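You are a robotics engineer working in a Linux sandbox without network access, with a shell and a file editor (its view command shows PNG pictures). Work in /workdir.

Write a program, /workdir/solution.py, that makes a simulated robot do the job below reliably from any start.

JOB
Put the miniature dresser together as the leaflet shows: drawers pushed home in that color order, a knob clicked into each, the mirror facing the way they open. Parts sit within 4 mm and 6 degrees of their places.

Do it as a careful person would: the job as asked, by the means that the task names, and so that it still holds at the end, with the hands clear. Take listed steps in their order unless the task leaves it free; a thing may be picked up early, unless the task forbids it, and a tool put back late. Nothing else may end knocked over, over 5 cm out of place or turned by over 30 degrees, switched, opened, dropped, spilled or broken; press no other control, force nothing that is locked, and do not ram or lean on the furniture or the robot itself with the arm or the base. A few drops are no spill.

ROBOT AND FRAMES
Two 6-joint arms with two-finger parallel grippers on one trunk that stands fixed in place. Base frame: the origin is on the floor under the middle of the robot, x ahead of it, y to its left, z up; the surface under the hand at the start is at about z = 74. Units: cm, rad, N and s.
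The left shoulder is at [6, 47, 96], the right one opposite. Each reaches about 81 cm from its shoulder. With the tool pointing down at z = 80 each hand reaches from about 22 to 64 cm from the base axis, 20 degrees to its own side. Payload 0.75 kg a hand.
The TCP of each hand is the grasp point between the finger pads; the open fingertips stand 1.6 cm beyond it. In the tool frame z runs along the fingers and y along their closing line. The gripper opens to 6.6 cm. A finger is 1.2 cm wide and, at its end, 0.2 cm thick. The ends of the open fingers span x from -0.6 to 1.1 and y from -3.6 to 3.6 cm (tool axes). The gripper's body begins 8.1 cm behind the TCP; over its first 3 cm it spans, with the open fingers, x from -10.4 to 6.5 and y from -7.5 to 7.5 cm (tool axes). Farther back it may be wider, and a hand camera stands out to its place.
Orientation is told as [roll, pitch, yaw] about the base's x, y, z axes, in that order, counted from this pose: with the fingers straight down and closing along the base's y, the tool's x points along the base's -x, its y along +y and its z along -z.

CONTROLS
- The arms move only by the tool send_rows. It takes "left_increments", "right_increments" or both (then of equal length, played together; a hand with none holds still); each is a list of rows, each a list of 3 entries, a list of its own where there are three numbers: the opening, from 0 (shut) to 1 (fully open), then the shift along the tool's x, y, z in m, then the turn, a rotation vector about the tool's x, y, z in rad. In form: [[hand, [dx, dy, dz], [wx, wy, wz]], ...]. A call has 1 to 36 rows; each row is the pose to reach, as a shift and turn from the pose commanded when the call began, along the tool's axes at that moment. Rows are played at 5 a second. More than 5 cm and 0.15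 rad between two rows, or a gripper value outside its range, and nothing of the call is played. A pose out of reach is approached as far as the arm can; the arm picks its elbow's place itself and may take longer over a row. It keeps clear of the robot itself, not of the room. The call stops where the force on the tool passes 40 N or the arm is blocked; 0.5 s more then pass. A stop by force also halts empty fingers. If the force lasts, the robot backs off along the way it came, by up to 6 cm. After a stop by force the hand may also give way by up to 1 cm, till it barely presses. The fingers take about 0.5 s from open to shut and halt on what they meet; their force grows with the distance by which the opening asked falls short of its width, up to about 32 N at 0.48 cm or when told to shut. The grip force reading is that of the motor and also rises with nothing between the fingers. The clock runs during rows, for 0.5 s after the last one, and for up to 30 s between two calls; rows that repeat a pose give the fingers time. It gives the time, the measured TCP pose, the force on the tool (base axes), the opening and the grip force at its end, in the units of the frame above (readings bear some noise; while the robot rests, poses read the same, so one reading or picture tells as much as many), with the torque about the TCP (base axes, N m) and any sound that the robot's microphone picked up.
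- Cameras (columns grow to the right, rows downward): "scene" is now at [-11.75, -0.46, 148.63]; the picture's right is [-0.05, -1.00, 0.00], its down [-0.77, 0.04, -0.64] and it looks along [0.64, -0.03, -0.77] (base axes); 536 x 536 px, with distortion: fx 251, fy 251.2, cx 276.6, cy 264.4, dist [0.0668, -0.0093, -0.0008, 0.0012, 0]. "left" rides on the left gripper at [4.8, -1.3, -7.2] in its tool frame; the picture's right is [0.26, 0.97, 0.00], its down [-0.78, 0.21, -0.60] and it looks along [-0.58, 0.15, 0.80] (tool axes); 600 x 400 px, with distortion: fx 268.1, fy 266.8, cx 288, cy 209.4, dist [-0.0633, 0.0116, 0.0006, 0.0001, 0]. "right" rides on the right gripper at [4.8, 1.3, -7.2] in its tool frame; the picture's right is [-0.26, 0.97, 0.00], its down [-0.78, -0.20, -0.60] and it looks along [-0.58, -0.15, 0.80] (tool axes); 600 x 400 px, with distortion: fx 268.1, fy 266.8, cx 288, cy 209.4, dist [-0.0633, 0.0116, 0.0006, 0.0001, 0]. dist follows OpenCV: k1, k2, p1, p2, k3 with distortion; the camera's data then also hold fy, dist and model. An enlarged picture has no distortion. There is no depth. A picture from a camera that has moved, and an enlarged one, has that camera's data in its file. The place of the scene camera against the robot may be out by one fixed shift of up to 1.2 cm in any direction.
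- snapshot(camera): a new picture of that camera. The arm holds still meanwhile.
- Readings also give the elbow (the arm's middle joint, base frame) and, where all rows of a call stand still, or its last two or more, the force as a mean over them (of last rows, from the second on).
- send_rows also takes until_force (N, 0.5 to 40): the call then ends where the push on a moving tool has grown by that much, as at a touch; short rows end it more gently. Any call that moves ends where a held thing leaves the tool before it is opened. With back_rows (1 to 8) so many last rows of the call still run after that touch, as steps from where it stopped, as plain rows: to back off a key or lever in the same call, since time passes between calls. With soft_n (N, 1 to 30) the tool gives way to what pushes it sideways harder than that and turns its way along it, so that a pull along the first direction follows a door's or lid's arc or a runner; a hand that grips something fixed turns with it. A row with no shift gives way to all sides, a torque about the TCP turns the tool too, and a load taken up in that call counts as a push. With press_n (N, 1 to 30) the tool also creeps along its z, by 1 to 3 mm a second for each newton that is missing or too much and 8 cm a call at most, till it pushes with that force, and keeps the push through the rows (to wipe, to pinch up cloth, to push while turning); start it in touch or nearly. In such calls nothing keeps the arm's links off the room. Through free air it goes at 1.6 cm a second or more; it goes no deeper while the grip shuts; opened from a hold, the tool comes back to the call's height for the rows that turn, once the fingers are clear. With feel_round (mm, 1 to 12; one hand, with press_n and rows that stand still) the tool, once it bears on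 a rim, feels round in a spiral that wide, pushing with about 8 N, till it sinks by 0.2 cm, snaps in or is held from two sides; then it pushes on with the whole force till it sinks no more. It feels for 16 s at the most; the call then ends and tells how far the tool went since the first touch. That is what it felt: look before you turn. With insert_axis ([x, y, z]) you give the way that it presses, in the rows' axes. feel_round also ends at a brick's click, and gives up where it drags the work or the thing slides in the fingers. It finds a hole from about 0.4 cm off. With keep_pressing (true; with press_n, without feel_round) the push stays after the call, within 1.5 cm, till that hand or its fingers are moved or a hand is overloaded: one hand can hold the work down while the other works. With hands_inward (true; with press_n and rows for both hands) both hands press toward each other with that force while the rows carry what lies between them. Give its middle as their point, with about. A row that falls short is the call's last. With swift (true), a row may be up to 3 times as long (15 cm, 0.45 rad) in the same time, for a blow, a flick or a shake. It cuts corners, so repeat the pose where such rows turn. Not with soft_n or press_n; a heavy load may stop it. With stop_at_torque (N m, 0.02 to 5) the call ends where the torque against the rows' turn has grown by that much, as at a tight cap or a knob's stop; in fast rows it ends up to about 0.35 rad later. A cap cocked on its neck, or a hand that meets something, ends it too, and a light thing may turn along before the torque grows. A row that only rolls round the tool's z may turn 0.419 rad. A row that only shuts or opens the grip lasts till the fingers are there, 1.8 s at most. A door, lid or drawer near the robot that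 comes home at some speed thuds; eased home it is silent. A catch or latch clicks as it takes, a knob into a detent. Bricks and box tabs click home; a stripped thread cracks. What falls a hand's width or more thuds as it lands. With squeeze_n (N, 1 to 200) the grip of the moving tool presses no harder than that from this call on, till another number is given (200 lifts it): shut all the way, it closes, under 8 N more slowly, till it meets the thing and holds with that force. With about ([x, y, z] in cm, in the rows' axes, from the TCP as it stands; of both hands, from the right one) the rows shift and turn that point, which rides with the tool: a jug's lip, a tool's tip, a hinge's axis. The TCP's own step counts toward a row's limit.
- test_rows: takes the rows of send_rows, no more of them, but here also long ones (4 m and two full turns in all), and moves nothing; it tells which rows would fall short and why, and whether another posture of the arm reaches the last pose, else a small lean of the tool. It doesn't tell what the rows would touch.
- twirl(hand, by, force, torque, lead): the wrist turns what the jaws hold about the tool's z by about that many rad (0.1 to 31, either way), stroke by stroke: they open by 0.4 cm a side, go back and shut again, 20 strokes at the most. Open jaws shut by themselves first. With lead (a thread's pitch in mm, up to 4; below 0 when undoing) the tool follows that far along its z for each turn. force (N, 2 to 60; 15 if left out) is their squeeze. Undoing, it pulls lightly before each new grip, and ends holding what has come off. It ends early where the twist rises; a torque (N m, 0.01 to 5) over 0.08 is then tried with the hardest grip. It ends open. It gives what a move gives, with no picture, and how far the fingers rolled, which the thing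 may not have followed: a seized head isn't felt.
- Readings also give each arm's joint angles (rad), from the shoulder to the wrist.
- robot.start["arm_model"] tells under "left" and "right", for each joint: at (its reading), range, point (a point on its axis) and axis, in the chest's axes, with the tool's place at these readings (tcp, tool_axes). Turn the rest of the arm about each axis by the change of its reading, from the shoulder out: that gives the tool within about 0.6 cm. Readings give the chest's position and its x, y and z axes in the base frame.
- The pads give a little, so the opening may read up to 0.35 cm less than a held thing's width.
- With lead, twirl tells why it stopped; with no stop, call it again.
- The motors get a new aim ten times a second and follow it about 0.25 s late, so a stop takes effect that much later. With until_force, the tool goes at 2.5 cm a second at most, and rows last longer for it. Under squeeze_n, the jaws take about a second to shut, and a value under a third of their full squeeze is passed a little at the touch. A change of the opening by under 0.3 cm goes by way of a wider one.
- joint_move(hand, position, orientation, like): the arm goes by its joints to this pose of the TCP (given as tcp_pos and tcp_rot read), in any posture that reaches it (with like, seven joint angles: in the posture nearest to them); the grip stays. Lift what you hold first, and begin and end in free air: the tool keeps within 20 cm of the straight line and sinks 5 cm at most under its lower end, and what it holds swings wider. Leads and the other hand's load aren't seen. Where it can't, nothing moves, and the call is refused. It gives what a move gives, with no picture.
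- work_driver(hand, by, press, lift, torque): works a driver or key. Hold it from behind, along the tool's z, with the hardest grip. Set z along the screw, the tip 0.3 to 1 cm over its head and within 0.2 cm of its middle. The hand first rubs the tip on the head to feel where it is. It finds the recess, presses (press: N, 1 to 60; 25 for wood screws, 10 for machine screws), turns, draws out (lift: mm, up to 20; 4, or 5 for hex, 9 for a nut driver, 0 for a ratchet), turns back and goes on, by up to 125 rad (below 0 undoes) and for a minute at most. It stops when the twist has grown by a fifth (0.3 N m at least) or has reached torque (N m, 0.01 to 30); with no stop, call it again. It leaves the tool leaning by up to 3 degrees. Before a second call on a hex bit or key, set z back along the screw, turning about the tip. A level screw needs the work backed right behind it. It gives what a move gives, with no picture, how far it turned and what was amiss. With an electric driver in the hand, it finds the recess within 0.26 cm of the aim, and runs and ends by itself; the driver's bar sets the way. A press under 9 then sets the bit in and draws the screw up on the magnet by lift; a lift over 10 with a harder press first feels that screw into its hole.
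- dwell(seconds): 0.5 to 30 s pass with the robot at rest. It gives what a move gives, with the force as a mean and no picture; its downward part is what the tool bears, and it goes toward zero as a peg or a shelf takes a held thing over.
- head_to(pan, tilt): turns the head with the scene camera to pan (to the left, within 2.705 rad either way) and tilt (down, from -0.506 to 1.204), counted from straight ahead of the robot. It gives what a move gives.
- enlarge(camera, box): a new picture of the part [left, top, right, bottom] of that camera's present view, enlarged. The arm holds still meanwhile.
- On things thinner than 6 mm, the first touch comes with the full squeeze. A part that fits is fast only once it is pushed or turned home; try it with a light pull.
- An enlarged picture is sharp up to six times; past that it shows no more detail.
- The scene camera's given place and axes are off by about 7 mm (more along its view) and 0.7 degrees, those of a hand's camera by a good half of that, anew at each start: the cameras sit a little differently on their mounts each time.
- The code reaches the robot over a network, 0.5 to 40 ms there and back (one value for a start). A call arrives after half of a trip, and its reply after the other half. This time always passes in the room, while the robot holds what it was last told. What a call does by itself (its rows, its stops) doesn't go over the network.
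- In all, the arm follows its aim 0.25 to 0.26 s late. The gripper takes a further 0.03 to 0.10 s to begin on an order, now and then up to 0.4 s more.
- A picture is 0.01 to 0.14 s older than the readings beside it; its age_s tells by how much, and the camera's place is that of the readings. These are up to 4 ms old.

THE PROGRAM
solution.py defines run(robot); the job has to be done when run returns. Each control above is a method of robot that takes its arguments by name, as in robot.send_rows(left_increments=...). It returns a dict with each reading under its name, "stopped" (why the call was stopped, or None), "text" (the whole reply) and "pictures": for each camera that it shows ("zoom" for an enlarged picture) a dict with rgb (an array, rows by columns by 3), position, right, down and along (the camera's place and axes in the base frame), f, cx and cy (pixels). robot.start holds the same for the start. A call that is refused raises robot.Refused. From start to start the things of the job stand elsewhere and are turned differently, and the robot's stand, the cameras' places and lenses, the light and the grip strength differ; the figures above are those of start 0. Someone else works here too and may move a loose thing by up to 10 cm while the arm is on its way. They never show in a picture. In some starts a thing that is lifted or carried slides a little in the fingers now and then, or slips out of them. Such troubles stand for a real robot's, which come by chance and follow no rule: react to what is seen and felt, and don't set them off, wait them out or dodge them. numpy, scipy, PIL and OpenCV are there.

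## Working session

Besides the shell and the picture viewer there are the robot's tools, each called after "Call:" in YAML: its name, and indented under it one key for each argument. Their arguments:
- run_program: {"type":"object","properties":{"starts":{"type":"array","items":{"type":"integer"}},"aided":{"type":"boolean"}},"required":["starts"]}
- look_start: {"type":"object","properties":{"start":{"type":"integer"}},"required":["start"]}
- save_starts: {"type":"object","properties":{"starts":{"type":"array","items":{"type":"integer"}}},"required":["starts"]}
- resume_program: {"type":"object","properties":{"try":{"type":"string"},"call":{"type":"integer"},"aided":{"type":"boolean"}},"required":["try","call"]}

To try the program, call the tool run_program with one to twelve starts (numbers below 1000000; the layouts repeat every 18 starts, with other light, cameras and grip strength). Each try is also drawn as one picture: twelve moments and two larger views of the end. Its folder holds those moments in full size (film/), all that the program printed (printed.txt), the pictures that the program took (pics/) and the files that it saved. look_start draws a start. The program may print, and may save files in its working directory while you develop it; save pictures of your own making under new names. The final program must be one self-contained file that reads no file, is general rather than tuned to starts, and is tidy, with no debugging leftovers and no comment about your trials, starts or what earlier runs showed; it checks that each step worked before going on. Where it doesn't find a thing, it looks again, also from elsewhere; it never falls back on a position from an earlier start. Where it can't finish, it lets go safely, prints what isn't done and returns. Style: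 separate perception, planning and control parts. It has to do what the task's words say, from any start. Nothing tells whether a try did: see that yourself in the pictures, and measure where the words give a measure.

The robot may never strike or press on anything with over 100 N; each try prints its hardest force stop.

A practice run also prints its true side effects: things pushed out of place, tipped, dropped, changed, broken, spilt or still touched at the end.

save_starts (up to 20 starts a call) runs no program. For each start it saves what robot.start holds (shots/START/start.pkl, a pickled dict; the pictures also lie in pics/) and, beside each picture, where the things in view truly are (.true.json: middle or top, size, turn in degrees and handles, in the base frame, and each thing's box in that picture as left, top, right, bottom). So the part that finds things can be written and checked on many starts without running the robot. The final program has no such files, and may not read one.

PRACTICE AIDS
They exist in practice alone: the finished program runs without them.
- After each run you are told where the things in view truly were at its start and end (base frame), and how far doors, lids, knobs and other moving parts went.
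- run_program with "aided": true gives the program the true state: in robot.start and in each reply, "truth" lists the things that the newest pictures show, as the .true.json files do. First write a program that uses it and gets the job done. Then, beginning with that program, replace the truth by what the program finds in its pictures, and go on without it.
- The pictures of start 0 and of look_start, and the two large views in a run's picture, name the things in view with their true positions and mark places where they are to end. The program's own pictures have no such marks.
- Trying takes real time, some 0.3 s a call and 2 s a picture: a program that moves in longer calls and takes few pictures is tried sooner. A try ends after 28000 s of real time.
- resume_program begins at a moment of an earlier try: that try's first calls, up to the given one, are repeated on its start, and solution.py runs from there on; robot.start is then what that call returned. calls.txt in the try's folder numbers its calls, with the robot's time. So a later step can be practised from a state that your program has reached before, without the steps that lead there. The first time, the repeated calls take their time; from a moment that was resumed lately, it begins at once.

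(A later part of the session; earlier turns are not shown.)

View /workdir/v/grid0.png

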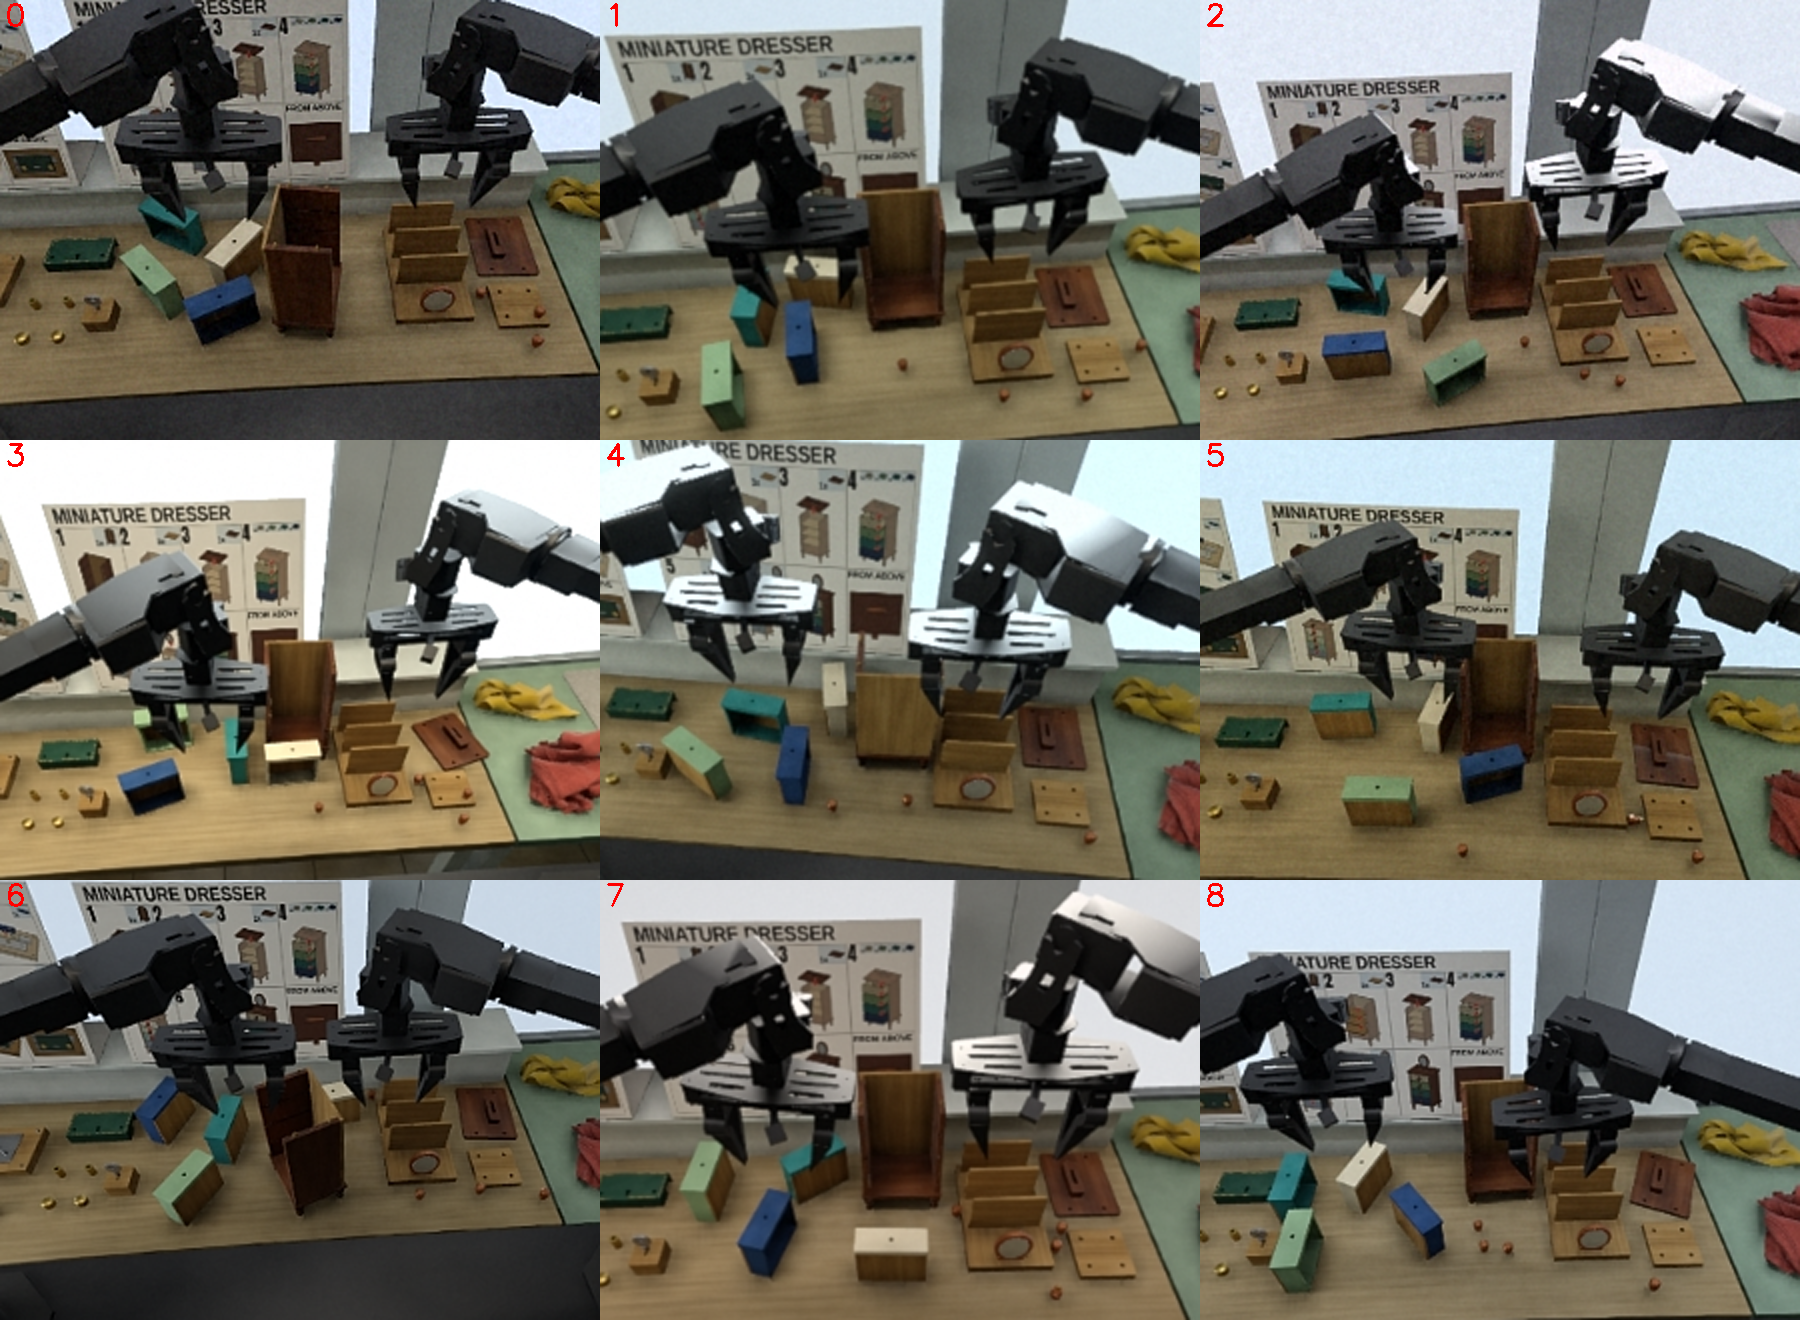

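View /workdir/v/grid1.png

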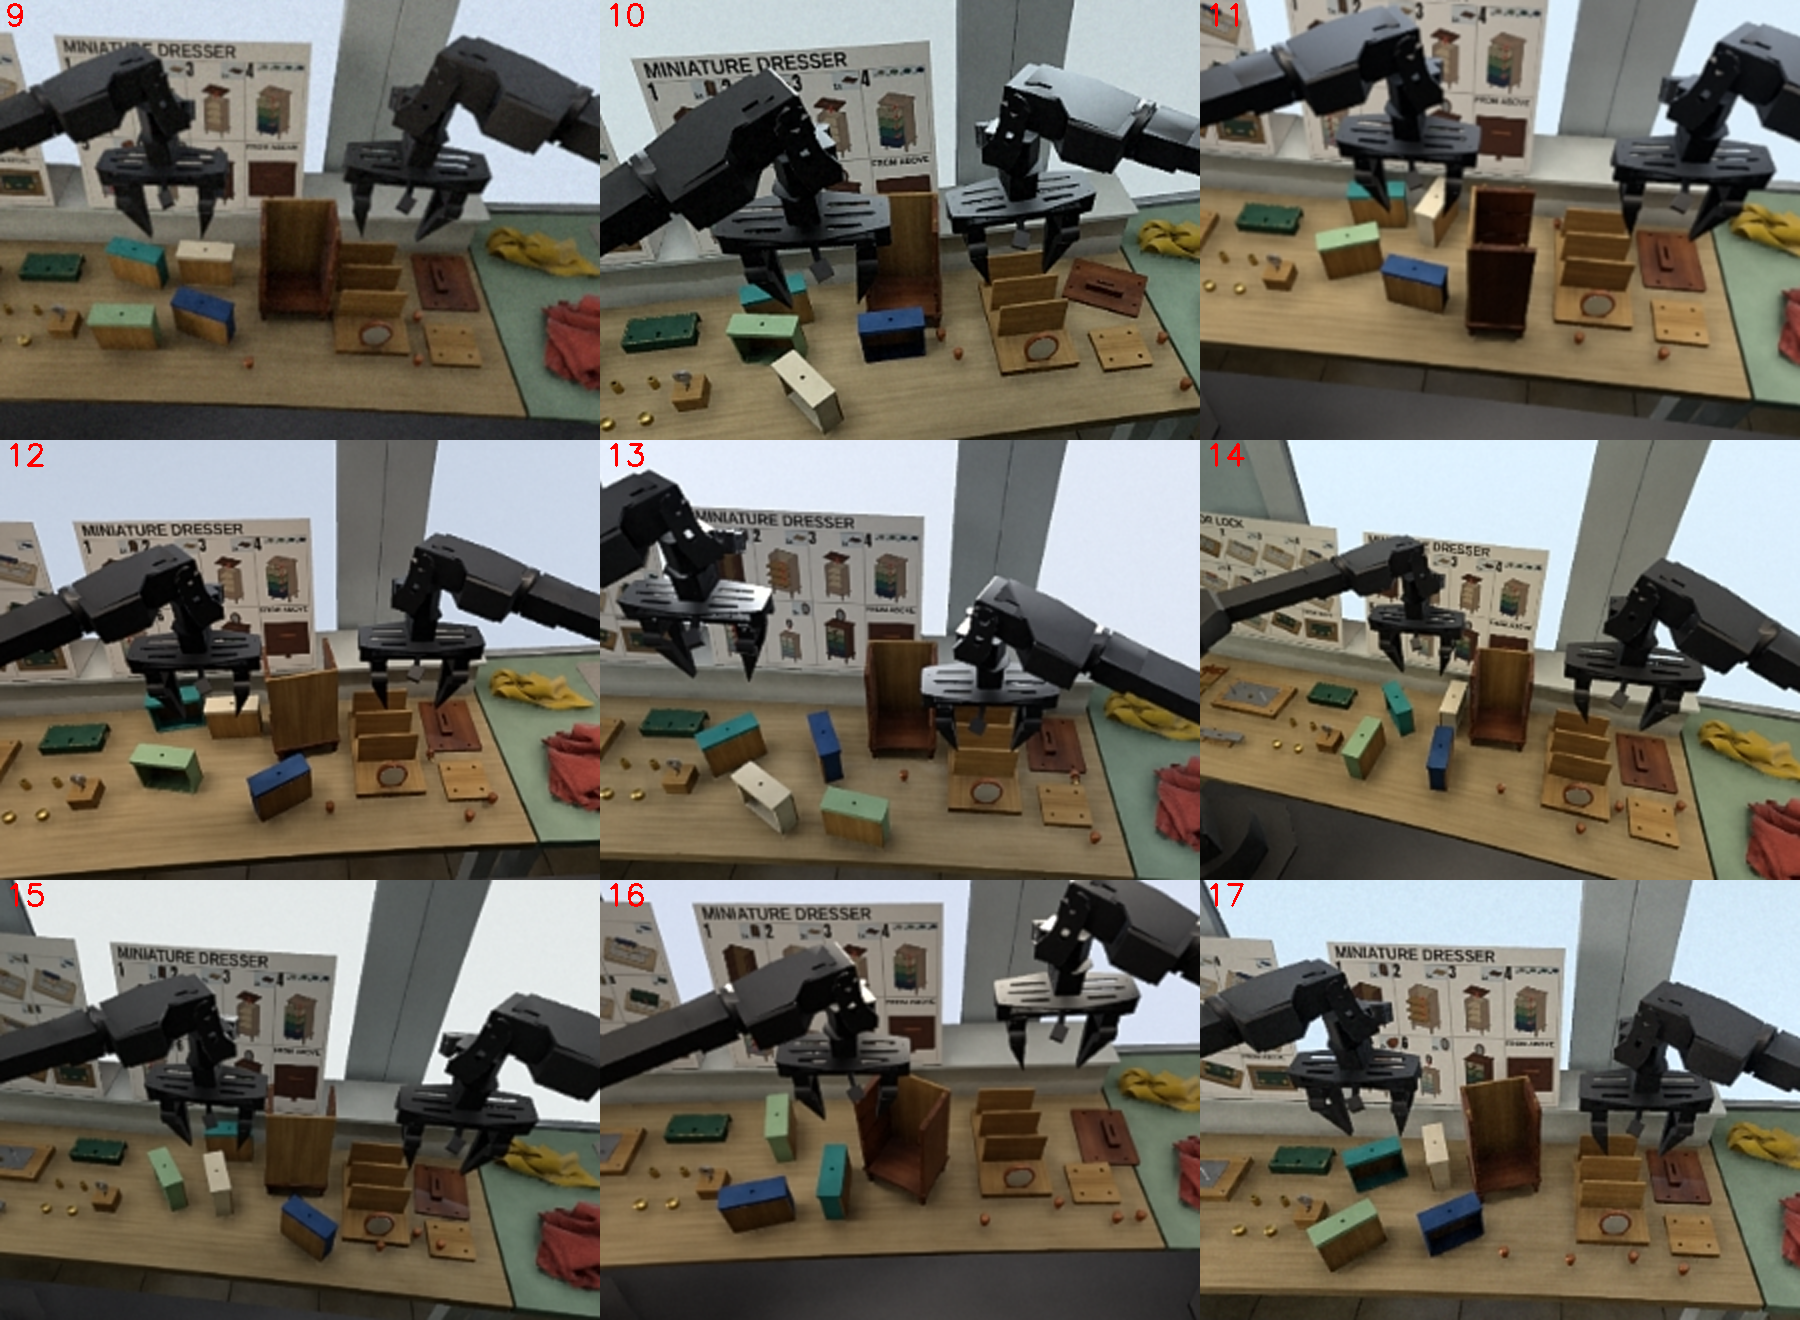

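```bash
cd /workdir; cat > solution.py <<'EOF'
import numpy as np, cv2, pickle
from scipy.spatial.transform import Rotation as Rot
R0=np.diag([-1.,1,-1])
def run(robot):
    s=robot.start
    rows=lambda d,n:[[1,[d[0]*(i+1)/n,d[1]*(i+1)/n,d[2]*(i+1)/n],[0,0,0]] for i in range(n)]
    r=robot.send_rows(left_increments=rows([0.0,0.25,0],8),right_increments=rows([0,-0.25,0],8))
    print(r['text']); print(list(r.keys()), list(r['pictures'].keys()))
    r=robot.head_to(pan=0.0,tilt=0.8)
    print(r['text']); print(list(r['pictures'].keys()))
    r=robot.snapshot(camera='scene')
    print(r['text'])
    p=r['pictures']['scene']
    def proj(P):
        d=np.array(P)-p['position']; z=d@p['along']
        return p['cx']+p['f']*(d@p['right'])/z, p['cy']+p['f']*(d@p['down'])/z
    def enl(P,h):
        u,v=proj(P)
        r=robot.enlarge(camera='scene',box=[int(u-h),int(v-h),int(u+h),int(v+h)])
        z=r['pictures']['zoom']
        print(r['text'],{k:(v if k!='rgb' else v.shape) for k,v in z.items()})
    enl([64,15,99],80)
    enl([64,25,105],40)
    enl([64,5,105],40)
    enl([64,25,92],40)
    enl([64,5,92],40)
    enl([50,-2,86],45)
    enl([42,-19,78],40)
    enl([42,-33,76],40)
    enl([43,20,78],50)
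EOF
```

```text
(no output)
```

Call:
run_program:
  starts: [1]
  aided: true

```text
start 1: the program ran to its end; ended at 4 s after 12 calls; force stops 0; side effects: none; picture: runs/002_start1/film.png
truly, at the start (base frame, cm): miniature dresser middle [49.8, -2.2, 85.7], turned -90.0 degrees; shelf board middle [40.0, -18.7, 78.6], turned -90.0 degrees; shelf board middle [46.0, -18.7, 78.6], turned -90.0 degrees; shelf board middle [52.0, -18.7, 78.6], turned -90.0 degrees; dresser top middle [49.4, -32.7, 75.2], turned -2.0 degrees; oval mirror middle [34.0, -18.7, 78.3], turned -90.0 degrees; blue drawer middle [40.3, 14.9, 78.4], turned -176.0 degrees; teal drawer middle [48.6, 23.1, 78.4], turned -8.0 degrees; green drawer middle [33.3, 26.4, 78.4], turned -172.0 degrees; cream drawer middle [53.3, 12.2, 78.4], turned -102.0 degrees; copper knob middle [27.9, -29.1, 75.4], turned 157.0 degrees; copper knob middle [36.3, -40.7, 75.4], turned -108.0 degrees; copper knob middle [36.4, -0.9, 75.4], turned -36.0 degrees; copper knob middle [29.0, -16.3, 75.4], turned 127.0 degrees; leaflet middle [64.1, 13.8, 99.5], turned -90.0 degrees; door key middle [36.3, 37.5, 77.5], turned -90.0 degrees
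truly, at the end (base frame, cm): miniature dresser middle [49.8, -2.2, 85.7], turned -90.0 degrees; shelf board middle [40.0, -18.7, 78.6], turned -90.0 degrees; shelf board middle [46.0, -18.7, 78.6], turned -90.0 degrees; shelf board middle [52.0, -18.7, 78.6], turned -90.0 degrees; dresser top middle [49.4, -32.7, 75.2], turned -2.0 degrees; oval mirror middle [34.0, -18.7, 78.3], turned -90.0 degrees; blue drawer middle [40.3, 14.9, 78.4], turned -176.0 degrees; teal drawer middle [48.6, 23.1, 78.4], turned -8.0 degrees; green drawer middle [33.3, 26.4, 78.4], turned -172.0 degrees; cream drawer middle [53.3, 12.2, 78.4], turned -102.0 degrees; copper knob middle [27.9, -29.1, 75.4], turned 157.0 degrees; copper knob middle [36.3, -40.7, 75.4], turned -108.0 degrees; copper knob middle [36.4, -0.9, 75.4], turned -36.0 degrees; copper knob middle [29.0, -16.3, 75.4], turned 127.0 degrees; door key middle [36.3, 37.5, 77.5], turned -90.0 degrees; thumb nut middle [33.0, 44.0, 74.8], turned 90.0 degrees
-04, -6.977e-01]), 'along': array([ 6.977e-01,  5.000e-04, -7.164e-01]), 'f': 1809.4, 'cx': 801.5, 'cy': 758.8, 'age_s': 0.054, 'rgb': (536, 536, 3)}
6.72 times; it has an f, cx and cy of its own {'position': array([-1.1220e+01,  1.0000e-02,  1.4935e+02]), 'right': array([ 7.e-04, -1.e+00,  0.e+00]), 'down': array([-7.164e-01, -5.000e-04, -6.977e-01]), 'along': array([ 6.977e-01,  5.000e-04, -7.164e-01]), 'f': 1793.4, 'cx': 379.0, 'cy': 756.0, 'age_s': 0.027, 'rgb': (536, 536, 3)}
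6.75 times; it has an f, cx and cy of its own {'position': array([-1.1220e+01,  1.0000e-02,  1.4935e+02]), 'right': array([ 7.e-04, -1.e+00,  0.e+00]), 'down': array([-7.164e-01, -5.000e-04, -6.977e-01]), 'along': array([ 6.977e-01,  5.000e-04, -7.164e-01]), 'f': 1800.5, 'cx': 747.1, 'cy': 538.5, 'age_s': 0.044, 'rgb': (536, 536, 3)}
6.71 times; it has an f, cx and cy of its own {'position': array([-1.1220e+01,  1.0000e-02,  1.4935e+02]), 'right': array([ 7.e-04, -1.e+00,  0.e+00]), 'down': array([-7.164e-01, -5.000e-04, -6.977e-01]), 'along': array([ 6.977e-01,  5.000e-04, -7.164e-01]), 'f': 1789.9, 'cx': 365.6, 'cy': 536.9, 'age_s': 0.051, 'rgb': (536, 536, 3)}
5.97 times; it has an f, cx and cy of its own {'position': array([-1.1220e+01,  1.0000e-02,  1.4935e+02]), 'right': array([ 7.e-04, -1.e+00,  0.e+00]), 'down': array([-7.164e-01, -5.000e-04, -6.977e-01]), 'along': array([ 6.977e-01,  5.000e-04, -7.164e-01]), 'f': 1591.7, 'cx': 235.9, 'cy': 264.2, 'age_s': 0.048, 'rgb': (536, 536, 3)}
6.74 times; it has an f, cx and cy of its own {'position': array([-1.1220e+01,  1.0000e-02,  1.4935e+02]), 'right': array([ 7.e-04, -1.e+00,  0.e+00]), 'down': array([-7.164e-01, -5.000e-04, -6.977e-01]), 'along': array([ 6.977e-01,  5.000e-04, -7.164e-01]), 'f': 1797.0, 'cx': -115.4, 'cy': 36.3, 'age_s': 0.031, 'rgb': (536, 536, 3)}
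6.76 times; it has an f, cx and cy of its own {'position': array([-1.1220e+01,  1.0000e-02,  1.4935e+02]), 'right': array([ 7.e-04, -1.e+00,  0.e+00]), 'down': array([-7.164e-01, -5.000e-04, -6.977e-01]), 'along': array([ 6.977e-01,  5.000e-04, -7.164e-01]), 'f': 1802.3, 'cx': -380.0, 'cy': 9.4, 'age_s': 0.028, 'rgb': (536, 536, 3)}
5.39 times; it has an f, cx and cy of its own {'position': array([-1.1220e+01,  1.0000e-02,  1.4935e+02]), 'right': array([ 7.e-04, -1.e+00,  0.e+00]), 'down': array([-7.164e-01, -5.000e-04, -6.977e-01]), 'along': array([ 6.977e-01,  5.000e-04, -7.164e-01]), 'f': 1437.5, 'cx': 591.6, 'cy': 93.6, 'age_s': 0.045, 'rgb': (536, 536, 3)}
```

```bash
cd /workdir; ls runs/*/ runs/*/pics runs/*/film; cat runs/002_start1/calls.txt; head -c 5000 runs/002_start1/printed.txt
```

```text
runs/002_start1/:
calls.txt
film
film.png
pics
printed.txt
solution.py

runs/002_start1/film:
00_0s.png
01_0s.png
02_0s.png
03_3s.png
04_3s.png
05_3s.png
06_3s.png
07_3s.png
08_3s.png
09_4s.png
10_4s.png
11_4s.png

runs/002_start1/pics:
000_left.json
000_left.png
000_right.json
000_right.png
000_scene.json
000_scene.png
003_scene.json
003_scene.png
004_zoom.json
004_zoom.png
005_zoom.json
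005_zoom.png
006_zoom.json
006_zoom.png
007_zoom.json
007_zoom.png
008_zoom.json
008_zoom.png
009_zoom.json
009_zoom.png
010_zoom.json
010_zoom.png
011_zoom.json
011_zoom.png
012_zoom.json
012_zoom.png
1 2.1 s send_rows
2 3.3 s head_to
3 3.3 s snapshot
4 3.4 s enlarge
5 3.4 s enlarge
6 3.4 s enlarge
7 3.5 s enlarge
8 3.5 s enlarge
9 3.6 s enlarge
10 3.6 s enlarge
11 3.6 s enlarge
12 3.7 s enlarge
t: 2.1
left_tcp_pos: [27.54, 34.22, 105.69]
left_tcp_rot: [0.007, 0.011, -0.003]
left_ft_force: [5.3, -4.8, 3.4]
left_moment: [0.01, -0.09, 0.13]
left_gripper_width: 6.6
left_grip_force: 0.0
left_joint angles: [0.538, -0.349, 0.0, 1.939, 0.0, 1.566, 0.532]
left_elbow: [2.01, 49.4, 126.2]
right_tcp_pos: [32.15, -40.18, 105.66]
right_tcp_rot: [-0.005, 0.019, 0.004]
right_ft_force: [6.2, 3.0, 3.8]
right_moment: [0.08, -0.11, -0.13]
right_gripper_width: 6.6
right_grip_force: 0.1
right_joint angles: [0.255, -0.279, 0.0, 1.88, 0.0, 1.562, 0.251]
right_elbow: [3.5, -47.6, 126.5]
left joints allow a turn about the tool's z of: [3.491, -2.443]
right joints allow a turn about the tool's z of: [2.793, -3.316]
chest position: [-0.01, 0.01, 95.99]
chest axes: [[1.0, 0.0, 0.0], [0.0, 1.0, 0.0], [0.0, 0.0, 1.0]]
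head pan, tilt: [-0.091, 0.937]
['stopped', 'text', 't', 'left_tcp_pos', 'left_tcp_rot', 'left_ft_force', 'left_moment', 'left_gripper_width', 'left_grip_force', 'left_joint angles', 'left_elbow', 'right_tcp_pos', 'right_tcp_rot', 'right_ft_force', 'right_moment', 'right_gripper_width', 'right_grip_force', 'right_joint angles', 'right_elbow', "left joints allow a turn about the tool's z of", "right joints allow a turn about the tool's z of", 'chest position', 'chest axes', 'head pan, tilt', 'truth', 'pictures'] []
t: 3.3
left_tcp_pos: [27.5, 34.28, 105.65]
left_tcp_rot: [0.007, 0.011, -0.005]
left_ft_force: [5.2, -5.3, 2.6]
left_moment: [0.06, -0.1, 0.15]
left_gripper_width: 6.6
left_grip_force: 0.1
left_joint angles: [0.536, -0.353, 0.0, 1.943, 0.0, 1.566, 0.529]
left_elbow: [1.89, 49.41, 126.19]
right_tcp_pos: [32.12, -40.2, 105.64]
right_tcp_rot: [-0.005, 0.019, 0.004]
right_ft_force: [6.2, 3.2, 2.9]
right_moment: [0.03, -0.08, -0.14]
right_gripper_width: 6.6
right_grip_force: 0.0
right_joint angles: [0.255, -0.281, 0.0, 1.881, 0.0, 1.562, 0.25]
right_elbow: [3.49, -47.7, 126.49]
chest position: [-0.01, 0.01, 95.99]
chest axes: [[1.0, 0.0, 0.0], [0.0, 1.0, 0.0], [0.0, 0.0, 1.0]]
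head pan, tilt: [0.0, 0.799]
[]
taken
3.39 times; it has an f, cx and cy of its own {'position': array([-1.1220e+01,  1.0000e-02,  1.4935e+02]), 'right': array([ 7.e-04, -1.e+00,  0.e+00]), 'down': array([-7.164e-01, -5.000e-04, -6.977e-01]), 'along': array([ 6.977e-01,  5.000e-04, -7.164e-01]), 'f': 902.9, 'cx': 419.8, 'cy': 457.8, 'age_s': 0.037, 'rgb': (536, 536, 3)}
6.78 times; it has an f, cx and cy of its own {'position': array([-1.1220e+01,  1.0000e-02,  1.4935e+02]), 'right': array([ 7.e-04, -1.e+00,  0.e+00]), 'down': array([-7.164e-01, -5.000e-04, -6.977e-01]), 'along': array([ 6.977e-01,  5.000e-04, -7.164e-01]), 'f': 1809.4, 'cx': 801.5, 'cy': 758.8, 'age_s': 0.054, 'rgb': (536, 536, 3)}
6.72 times; it has an f, cx and cy of its own {'position': array([-1.1220e+01,  1.0000e-02,  1.4935e+02]), 'right': array([ 7.e-04, -1.e+00,  0.e+00]), 'down': array([-7.164e-01, -5.000e-04, -6.977e-01]), 'along': array([ 6.977e-01,  5.000e-04, -7.164e-01]), 'f': 1793.4, 'cx': 379.0, 'cy': 756.0, 'age_s': 0.027, 'rgb': (536, 536, 3)}
6.75 times; it has an f, cx and cy of its own {'position': array([-1.1220e+01,  1.0000e-02,  1.4935e+02]), 'right': array([ 7.e-04, -1.e+00,  0.e+00]), 'down': array([-7.164e-01, -5.000e-04, -6.977e-01]), 'along': array([ 6.977e-01,  5.000e-04, -7.164e-01]), 'f': 1800.5, 'cx': 747.1, 'cy': 538.5, 'age_s': 0.044, 'rgb': (536, 536, 3)}
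6.71 times; it has an f, cx and cy of its own {'position': array([-1.1220e+01,  1.0000e-02,  1.4935e+02]), 'right': array([ 7.e-04, -1.e+00,  0.e+00]), 'down': array([-7.164e-01, -5.000e-04, -6.977e-01]), 'along': array([ 6.977e-01,  5.000e-04, -7.164e-01]), 'f': 1789.9, 'cx': 365.6, 'cy': 536.9, 'age_s': 0.051, 'rgb': (536, 536, 3)}
5.97 times; it has an f, cx and cy of its own {'position': array([-1.1220e+01,  1.0000e-02,  1.4935e+02]), 'right': array([ 7.e-04, -1.e+00,  0.e+00]), 'down': array([-7.164e-01, -5.000e-04, -6.977e-01]), 'along': array([ 6.977e-01,  5.000e-04, -7.164e-01]), 'f': 1591.7, 'cx': 235.9, 'cy': 264.2, 'age_s': 0.048, 'rgb': (536, 536, 3)}
6.74 times; it has an f, cx and cy of its own {'position': array([-1.1220e+01,  1.0000e-02,  1.4935e+02]), 'right': array([ 7.e-04, -1.e+00,  0.e+00]), 'down': array([-7.164e-01, -5.000e-04, -6.977e-01]), 'along': array([ 6.977e-01,  5.000e-04, -7.164e-01]), 'f': 1797.0, 'cx': -115.4, 'cy': 36.3, 'age_s': 0.031, 'rgb': (536, 536, 3)}
6.76 times; it has an f, cx and cy of its own {'position': array([-1.1220e+01,  1.0000e-02,  1.4935e+02]), 'right': array([ 7.e-04, -1.e+00,  0.e+00]), 'down': array([-7.164e-01, -5.000e-04, -6.977e-01]), 'along': array([ 6.977e-01,  5.000e-04, -7.164e-01]), 'f': 1802.3, 'cx': -380.0, 'cy': 9.4, 'age_s': 0.028, 'rgb': (536, 536, 3)}
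5.39 times; it has an f, cx and cy of its own {'position': array([-1.1220e+01,  1.0000e-02,  1.4935e+02]), 'right': array([ 7.e-04, -1.e+00,  0.e+00]), 'down': array([-7.164e-01, -5.000e-04, -6.977e-01]), 'along': array([ 6.977e-01,  5.000e-04, -7.164e-01]), 'f': 14
```

View /workdir/runs/002_start1/film.png

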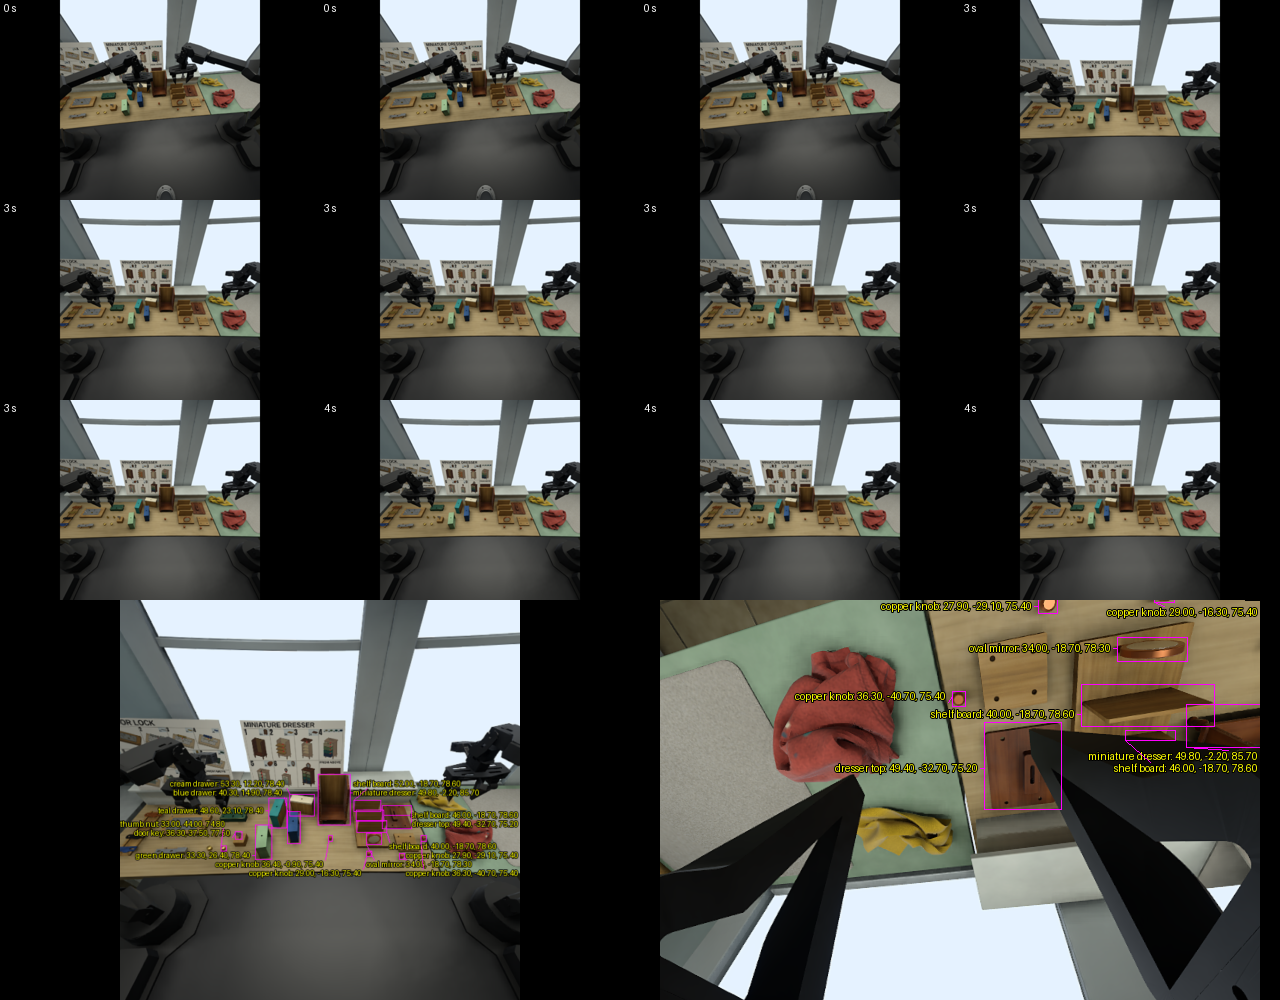

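```bash
cd /workdir; python3 -c "
import cv2,numpy as np
L=lambda i:cv2.imread(f'runs/002_start1/pics/{i:03d}_zoom.png')
g=np.vstack([np.hstack([L(5),L(6)]),np.hstack([L(7),L(8)])])
cv2.imwrite('v/a.png',cv2.resize(g,None,fx=1.4,fy=1.4,interpolation=cv2.INTER_CUBIC))
g=np.vstack([np.hstack([L(9),L(10)]),np.hstack([L(11),L(12)])])
cv2.imwrite('v/b.png',cv2.resize(g,None,fx=1.4,fy=1.4,interpolation=cv2.INTER_CUBIC))
"
```

```text
(no output)
```

View /workdir/v/a.png

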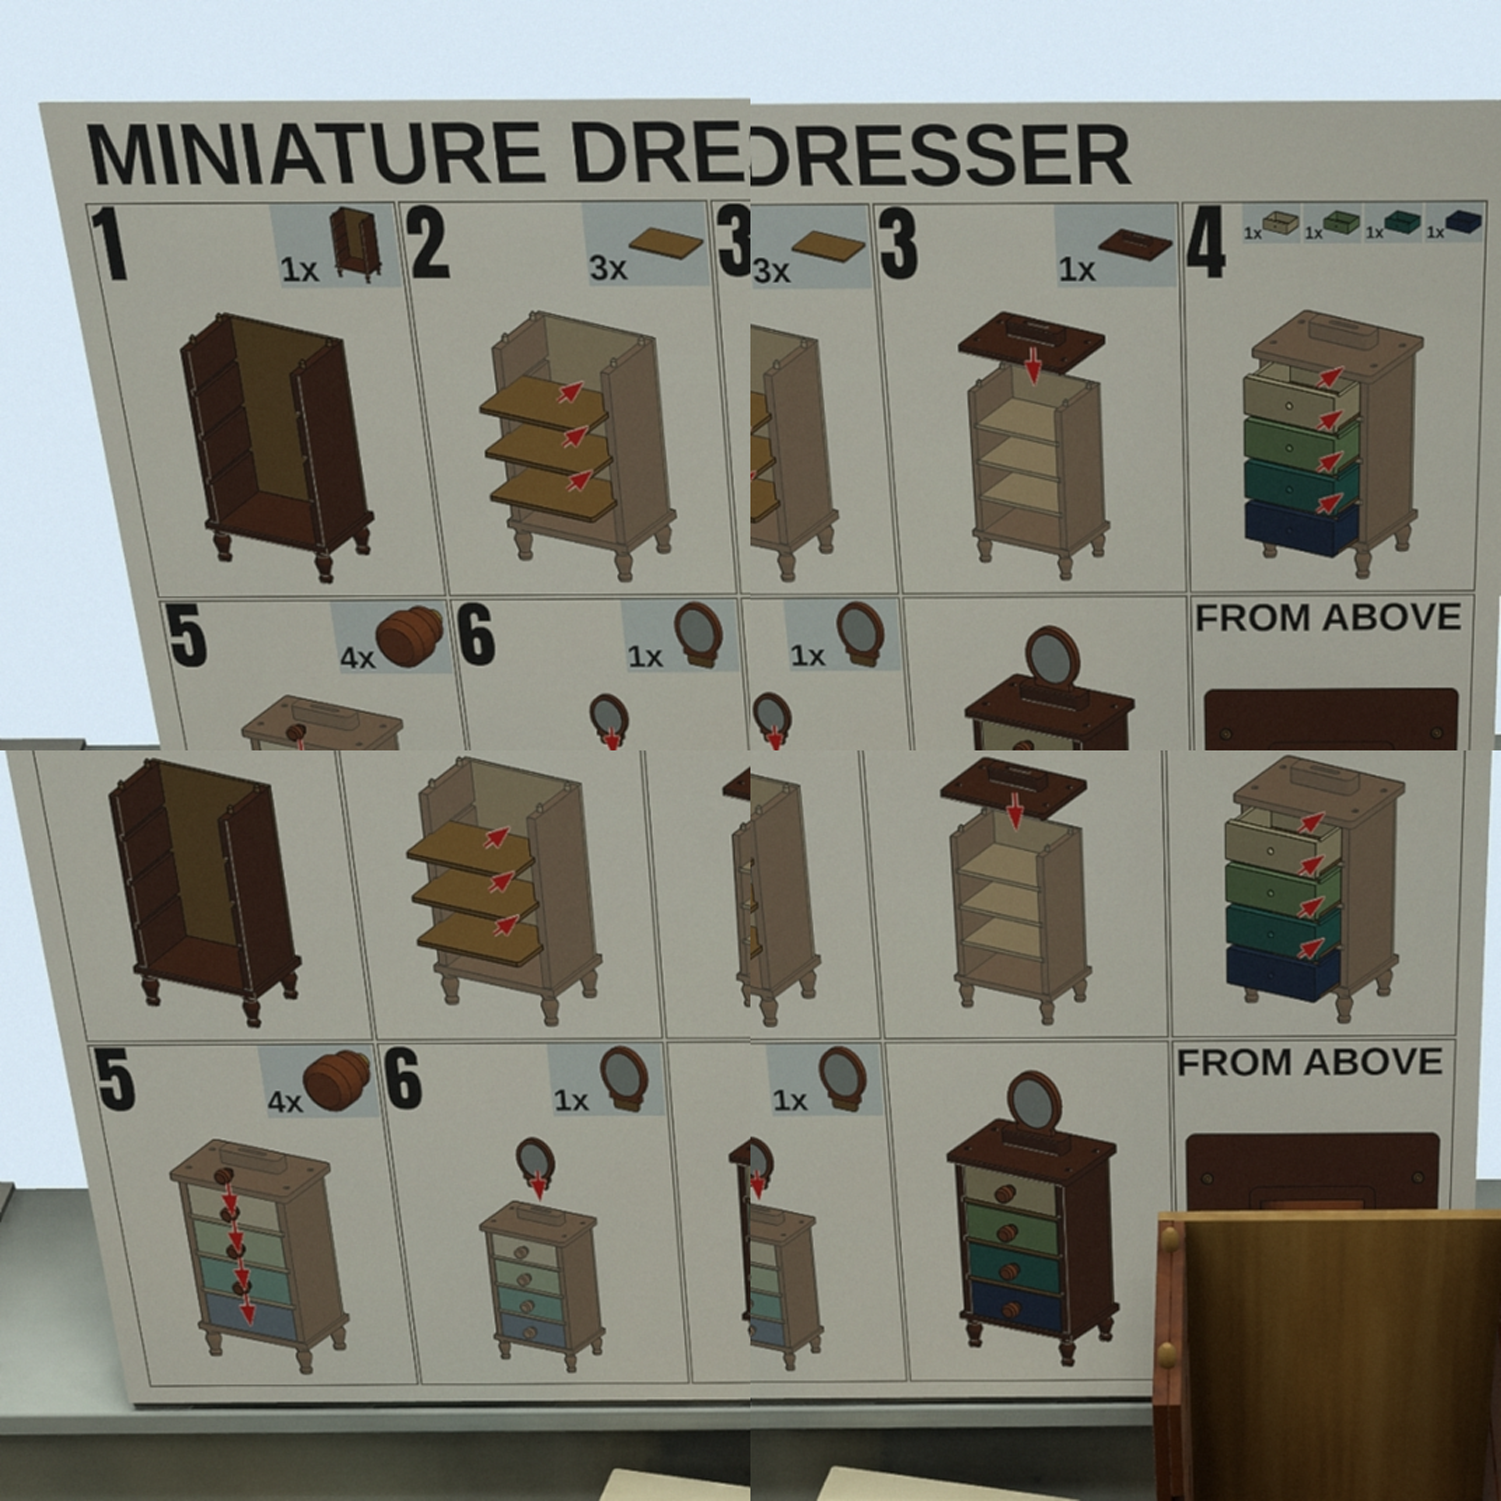

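View /workdir/v/b.png

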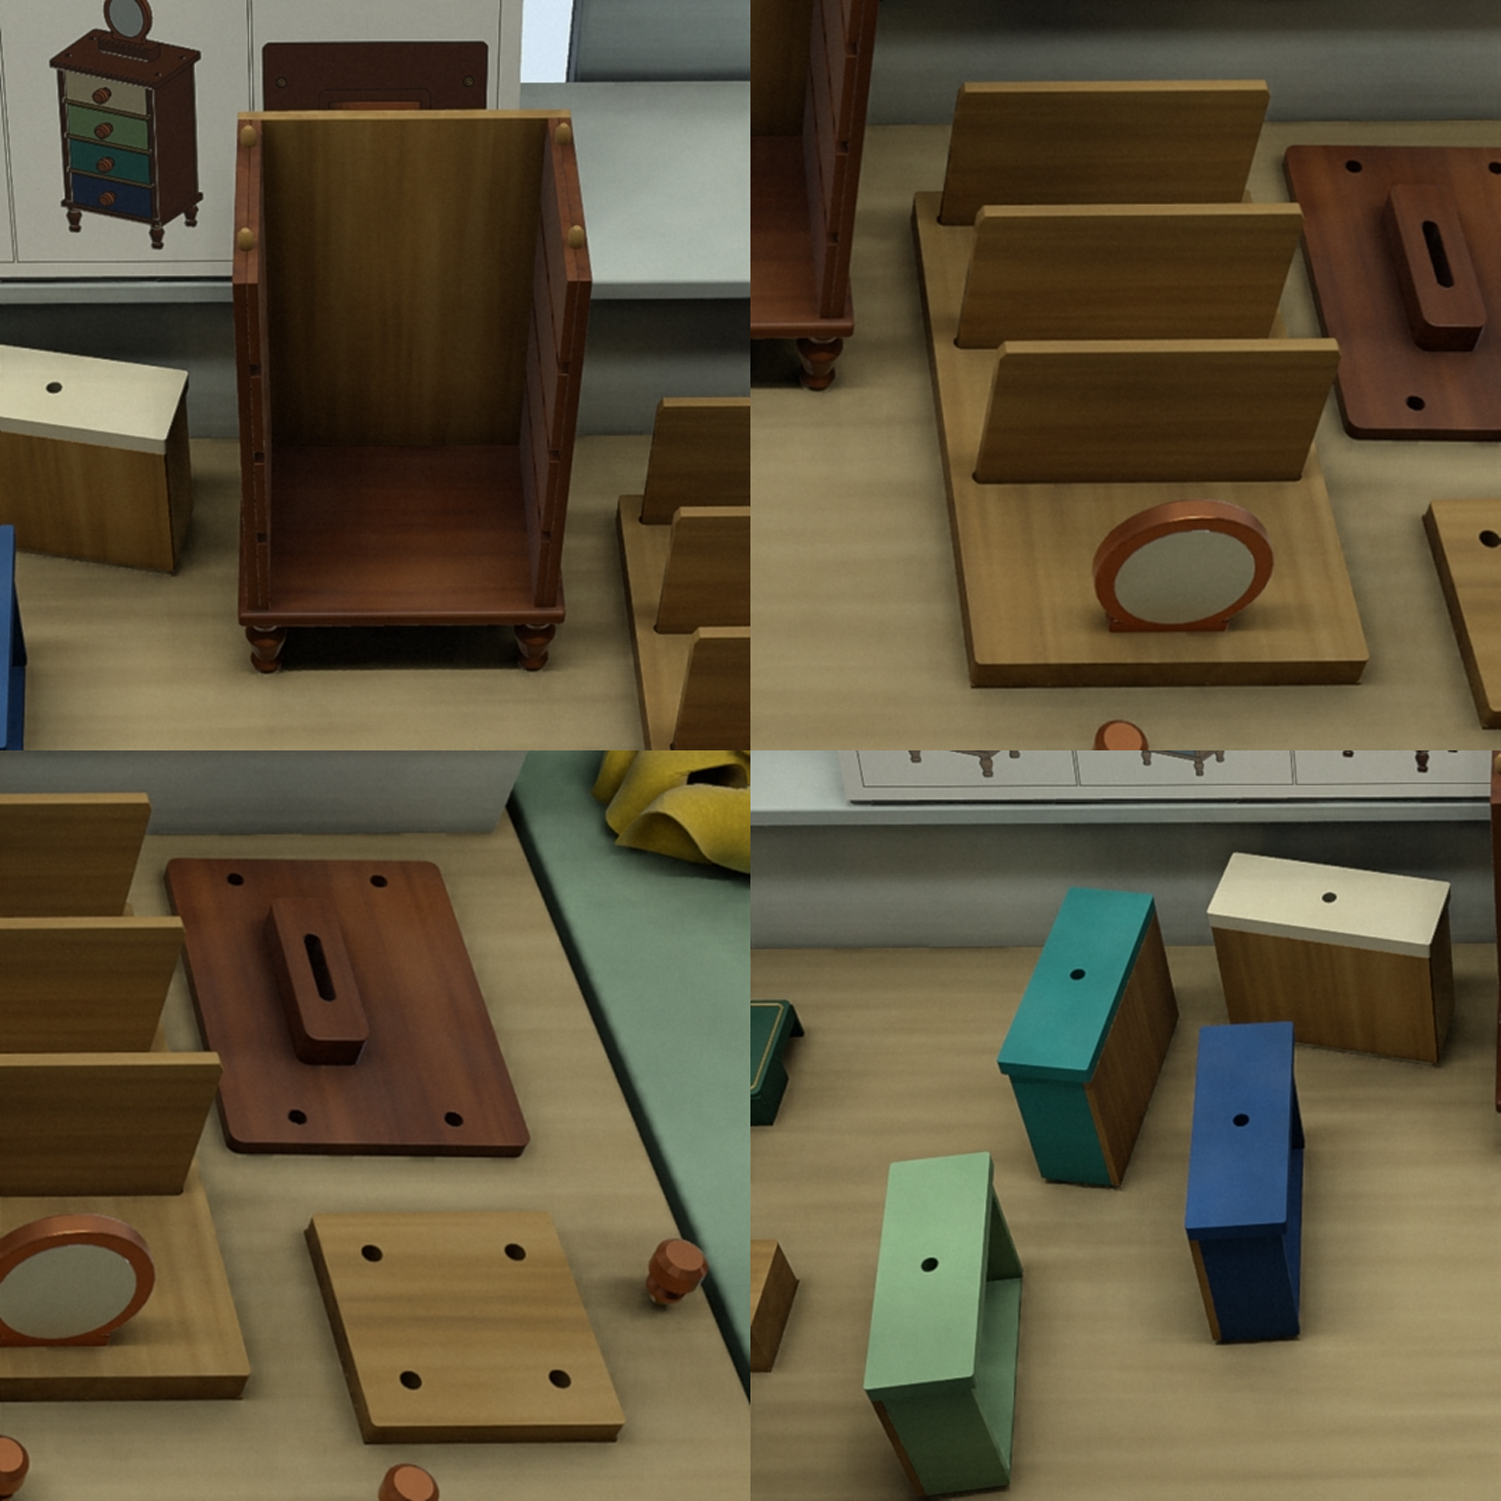

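```bash
mkdir -p /workdir/dev; cd /workdir/dev; cat > base0.py <<'EOF'
import numpy as np, cv2, pickle, time
from scipy.spatial.transform import Rotation as Rot
np.set_printoptions(precision=3,suppress=True,linewidth=160)
R0=np.diag([-1.,1,-1])
def T(R=np.eye(3),p=(0,0,0)):
    M=np.eye(4); M[:3,:3]=R; M[:3,3]=p; return M
def rv(v): return Rot.from_rotvec(v).as_matrix()
def lg(R): return Rot.from_matrix(R).as_rotvec()
def tool(z,x):
    z=np.array(z,float); z/=np.linalg.norm(z); x=np.array(x,float); x-=z*(x@z); x/=np.linalg.norm(x)
    return np.c_[x,np.cross(z,x),z]
def rpy(R): return Rot.from_matrix(R@R0.T).as_euler('xyz')
class Arm:
    def __init__(s,robot,side,log):
        s.r=robot; s.side=side; s.last=robot.start; s.cmd=s.pose(); s.open=1.0; s.log=log
    def pose(s):
        return T(Rot.from_euler('xyz',s.last[s.side+'_tcp_rot']).as_matrix()@R0,s.last[s.side+'_tcp_pos'])
    def q(s): return np.array(s.last[s.side+'_joint angles'])
    def note(s,r,tag):
        s.last=r
        s.log.append(dict(tag=tag,side=s.side,cmd=s.cmd.copy(),**{k:v for k,v in r.items() if k not in('pictures','truth')}))
    def rows(s,poses,opening=None,tag='rows',**kw):
        if opening is not None: s.open=opening
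        inv=np.linalg.inv(s.cmd); rows=[]
        for P in poses:
            D=inv@P; rows.append([float(s.open),(D[:3,3]/100).tolist(),lg(D[:3,:3]).tolist()])
        r=s.r.send_rows(**{s.side+'_increments':rows},**kw)
        s.cmd=poses[-1].copy(); s.note(r,tag)
        if r['stopped']: print('STOP',r['stopped'])
        return r
    def go(s,P,step=3.,rstep=.12,hold=0,**kw):
        A=s.cmd; w=lg(P[:3,:3]@A[:3,:3].T); d=P[:3,3]-A[:3,3]
        n=max(1,int(np.ceil(max(np.linalg.norm(d)/step,np.linalg.norm(w)/rstep))))
        ps=[T(rv(w*k/n)@A[:3,:3],A[:3,3]+d*k/n) for k in range(1,n+1)]+[P]*hold
        for i in range(0,len(ps),36): r=s.rows(ps[i:i+36],**kw)
        return r
    def jm(s,P,like=None):
        kw={} if like is None else dict(like=list(like))
        r=s.r.joint_move(hand=s.side,position=P[:3,3].tolist(),orientation=rpy(P[:3,:3]).tolist(),**kw)
        s.cmd=P.copy(); s.note(r,'jm'); return r
def proj(p,P):
    d=np.array(P)-p['position']; z=d@p['along']
    x,y=(d@p['right'])/z,(d@p['down'])/z
    k=p.get('dist',[0]*5); r2=x*x+y*y; g=1+k[0]*r2+k[1]*r2*r2
    return p['cx']+p['f']*x*g, p['cy']+p['f']*y*g
def zoom(robot,cam,p,P,h):
    u,v=proj(p,P); H,W=p['rgb'].shape[:2]; w=h*W/H
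    u=np.clip(u,w,W-w); v=np.clip(v,h,H-h)
    r=robot.enlarge(camera=cam,box=[int(u-w),int(v-h),int(u+w),int(v+h)])
    return r['pictures']['zoom']
EOF
cat > e1.py <<'EOF'
def run(robot):
    t0=time.time()
    log=[]; R=Arm(robot,'right',log); L=Arm(robot,'left',log)
    L.go(T(R0,[28,35,108]))
    R.go(T(R0,[25,-20,110]))
    H=tool([1,0,0],[0,-1,0])
    r=R.jm(T(H,[24,-4,100])); print(r['text'])
    r=R.go(T(H,[35,-4,90]),hold=2); print(r['text'])
    print('time',time.time()-t0)
    robot.head_to(pan=0.0,tilt=0.85)
    robot.snapshot(camera='scene')
    p=robot.snapshot(camera='right')['pictures']['right']
    zoom(robot,'right',p,[45,3.5,87],70)
    zoom(robot,'right',p,[45,3.5,87],34)
    zoom(robot,'right',p,[45,3.5,96],50)
    zoom(robot,'right',p,[45,3.5,78],50)
    print('time',time.time()-t0)
    # step response in the horizontal posture
    P=T(H,[20,-3,88]); R.go(P,hold=3)
    for ax in range(3):
        for sgn,n in((1,8),(-1,16),(1,8)):
            for i in range(n):
                P=P.copy(); P[ax,3]+=0.15*sgn
                R.rows([P,P],tag=f'step{ax}')
    for ax in range(3):
        for sgn,n in((1,4),(-1,8),(1,4)):
            for i in range(n):
                w=np.zeros(3); w[ax]=0.015*sgn
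                P=T(rv(w)@P[:3,:3],P[:3,3])
                R.rows([P,P],tag=f'rot{ax}')
    print('time',time.time()-t0)
    pickle.dump(log,open('log.pkl','wb'))
EOF
cat base0.py e1.py > ../solution.py
```

```text
(no output)
```

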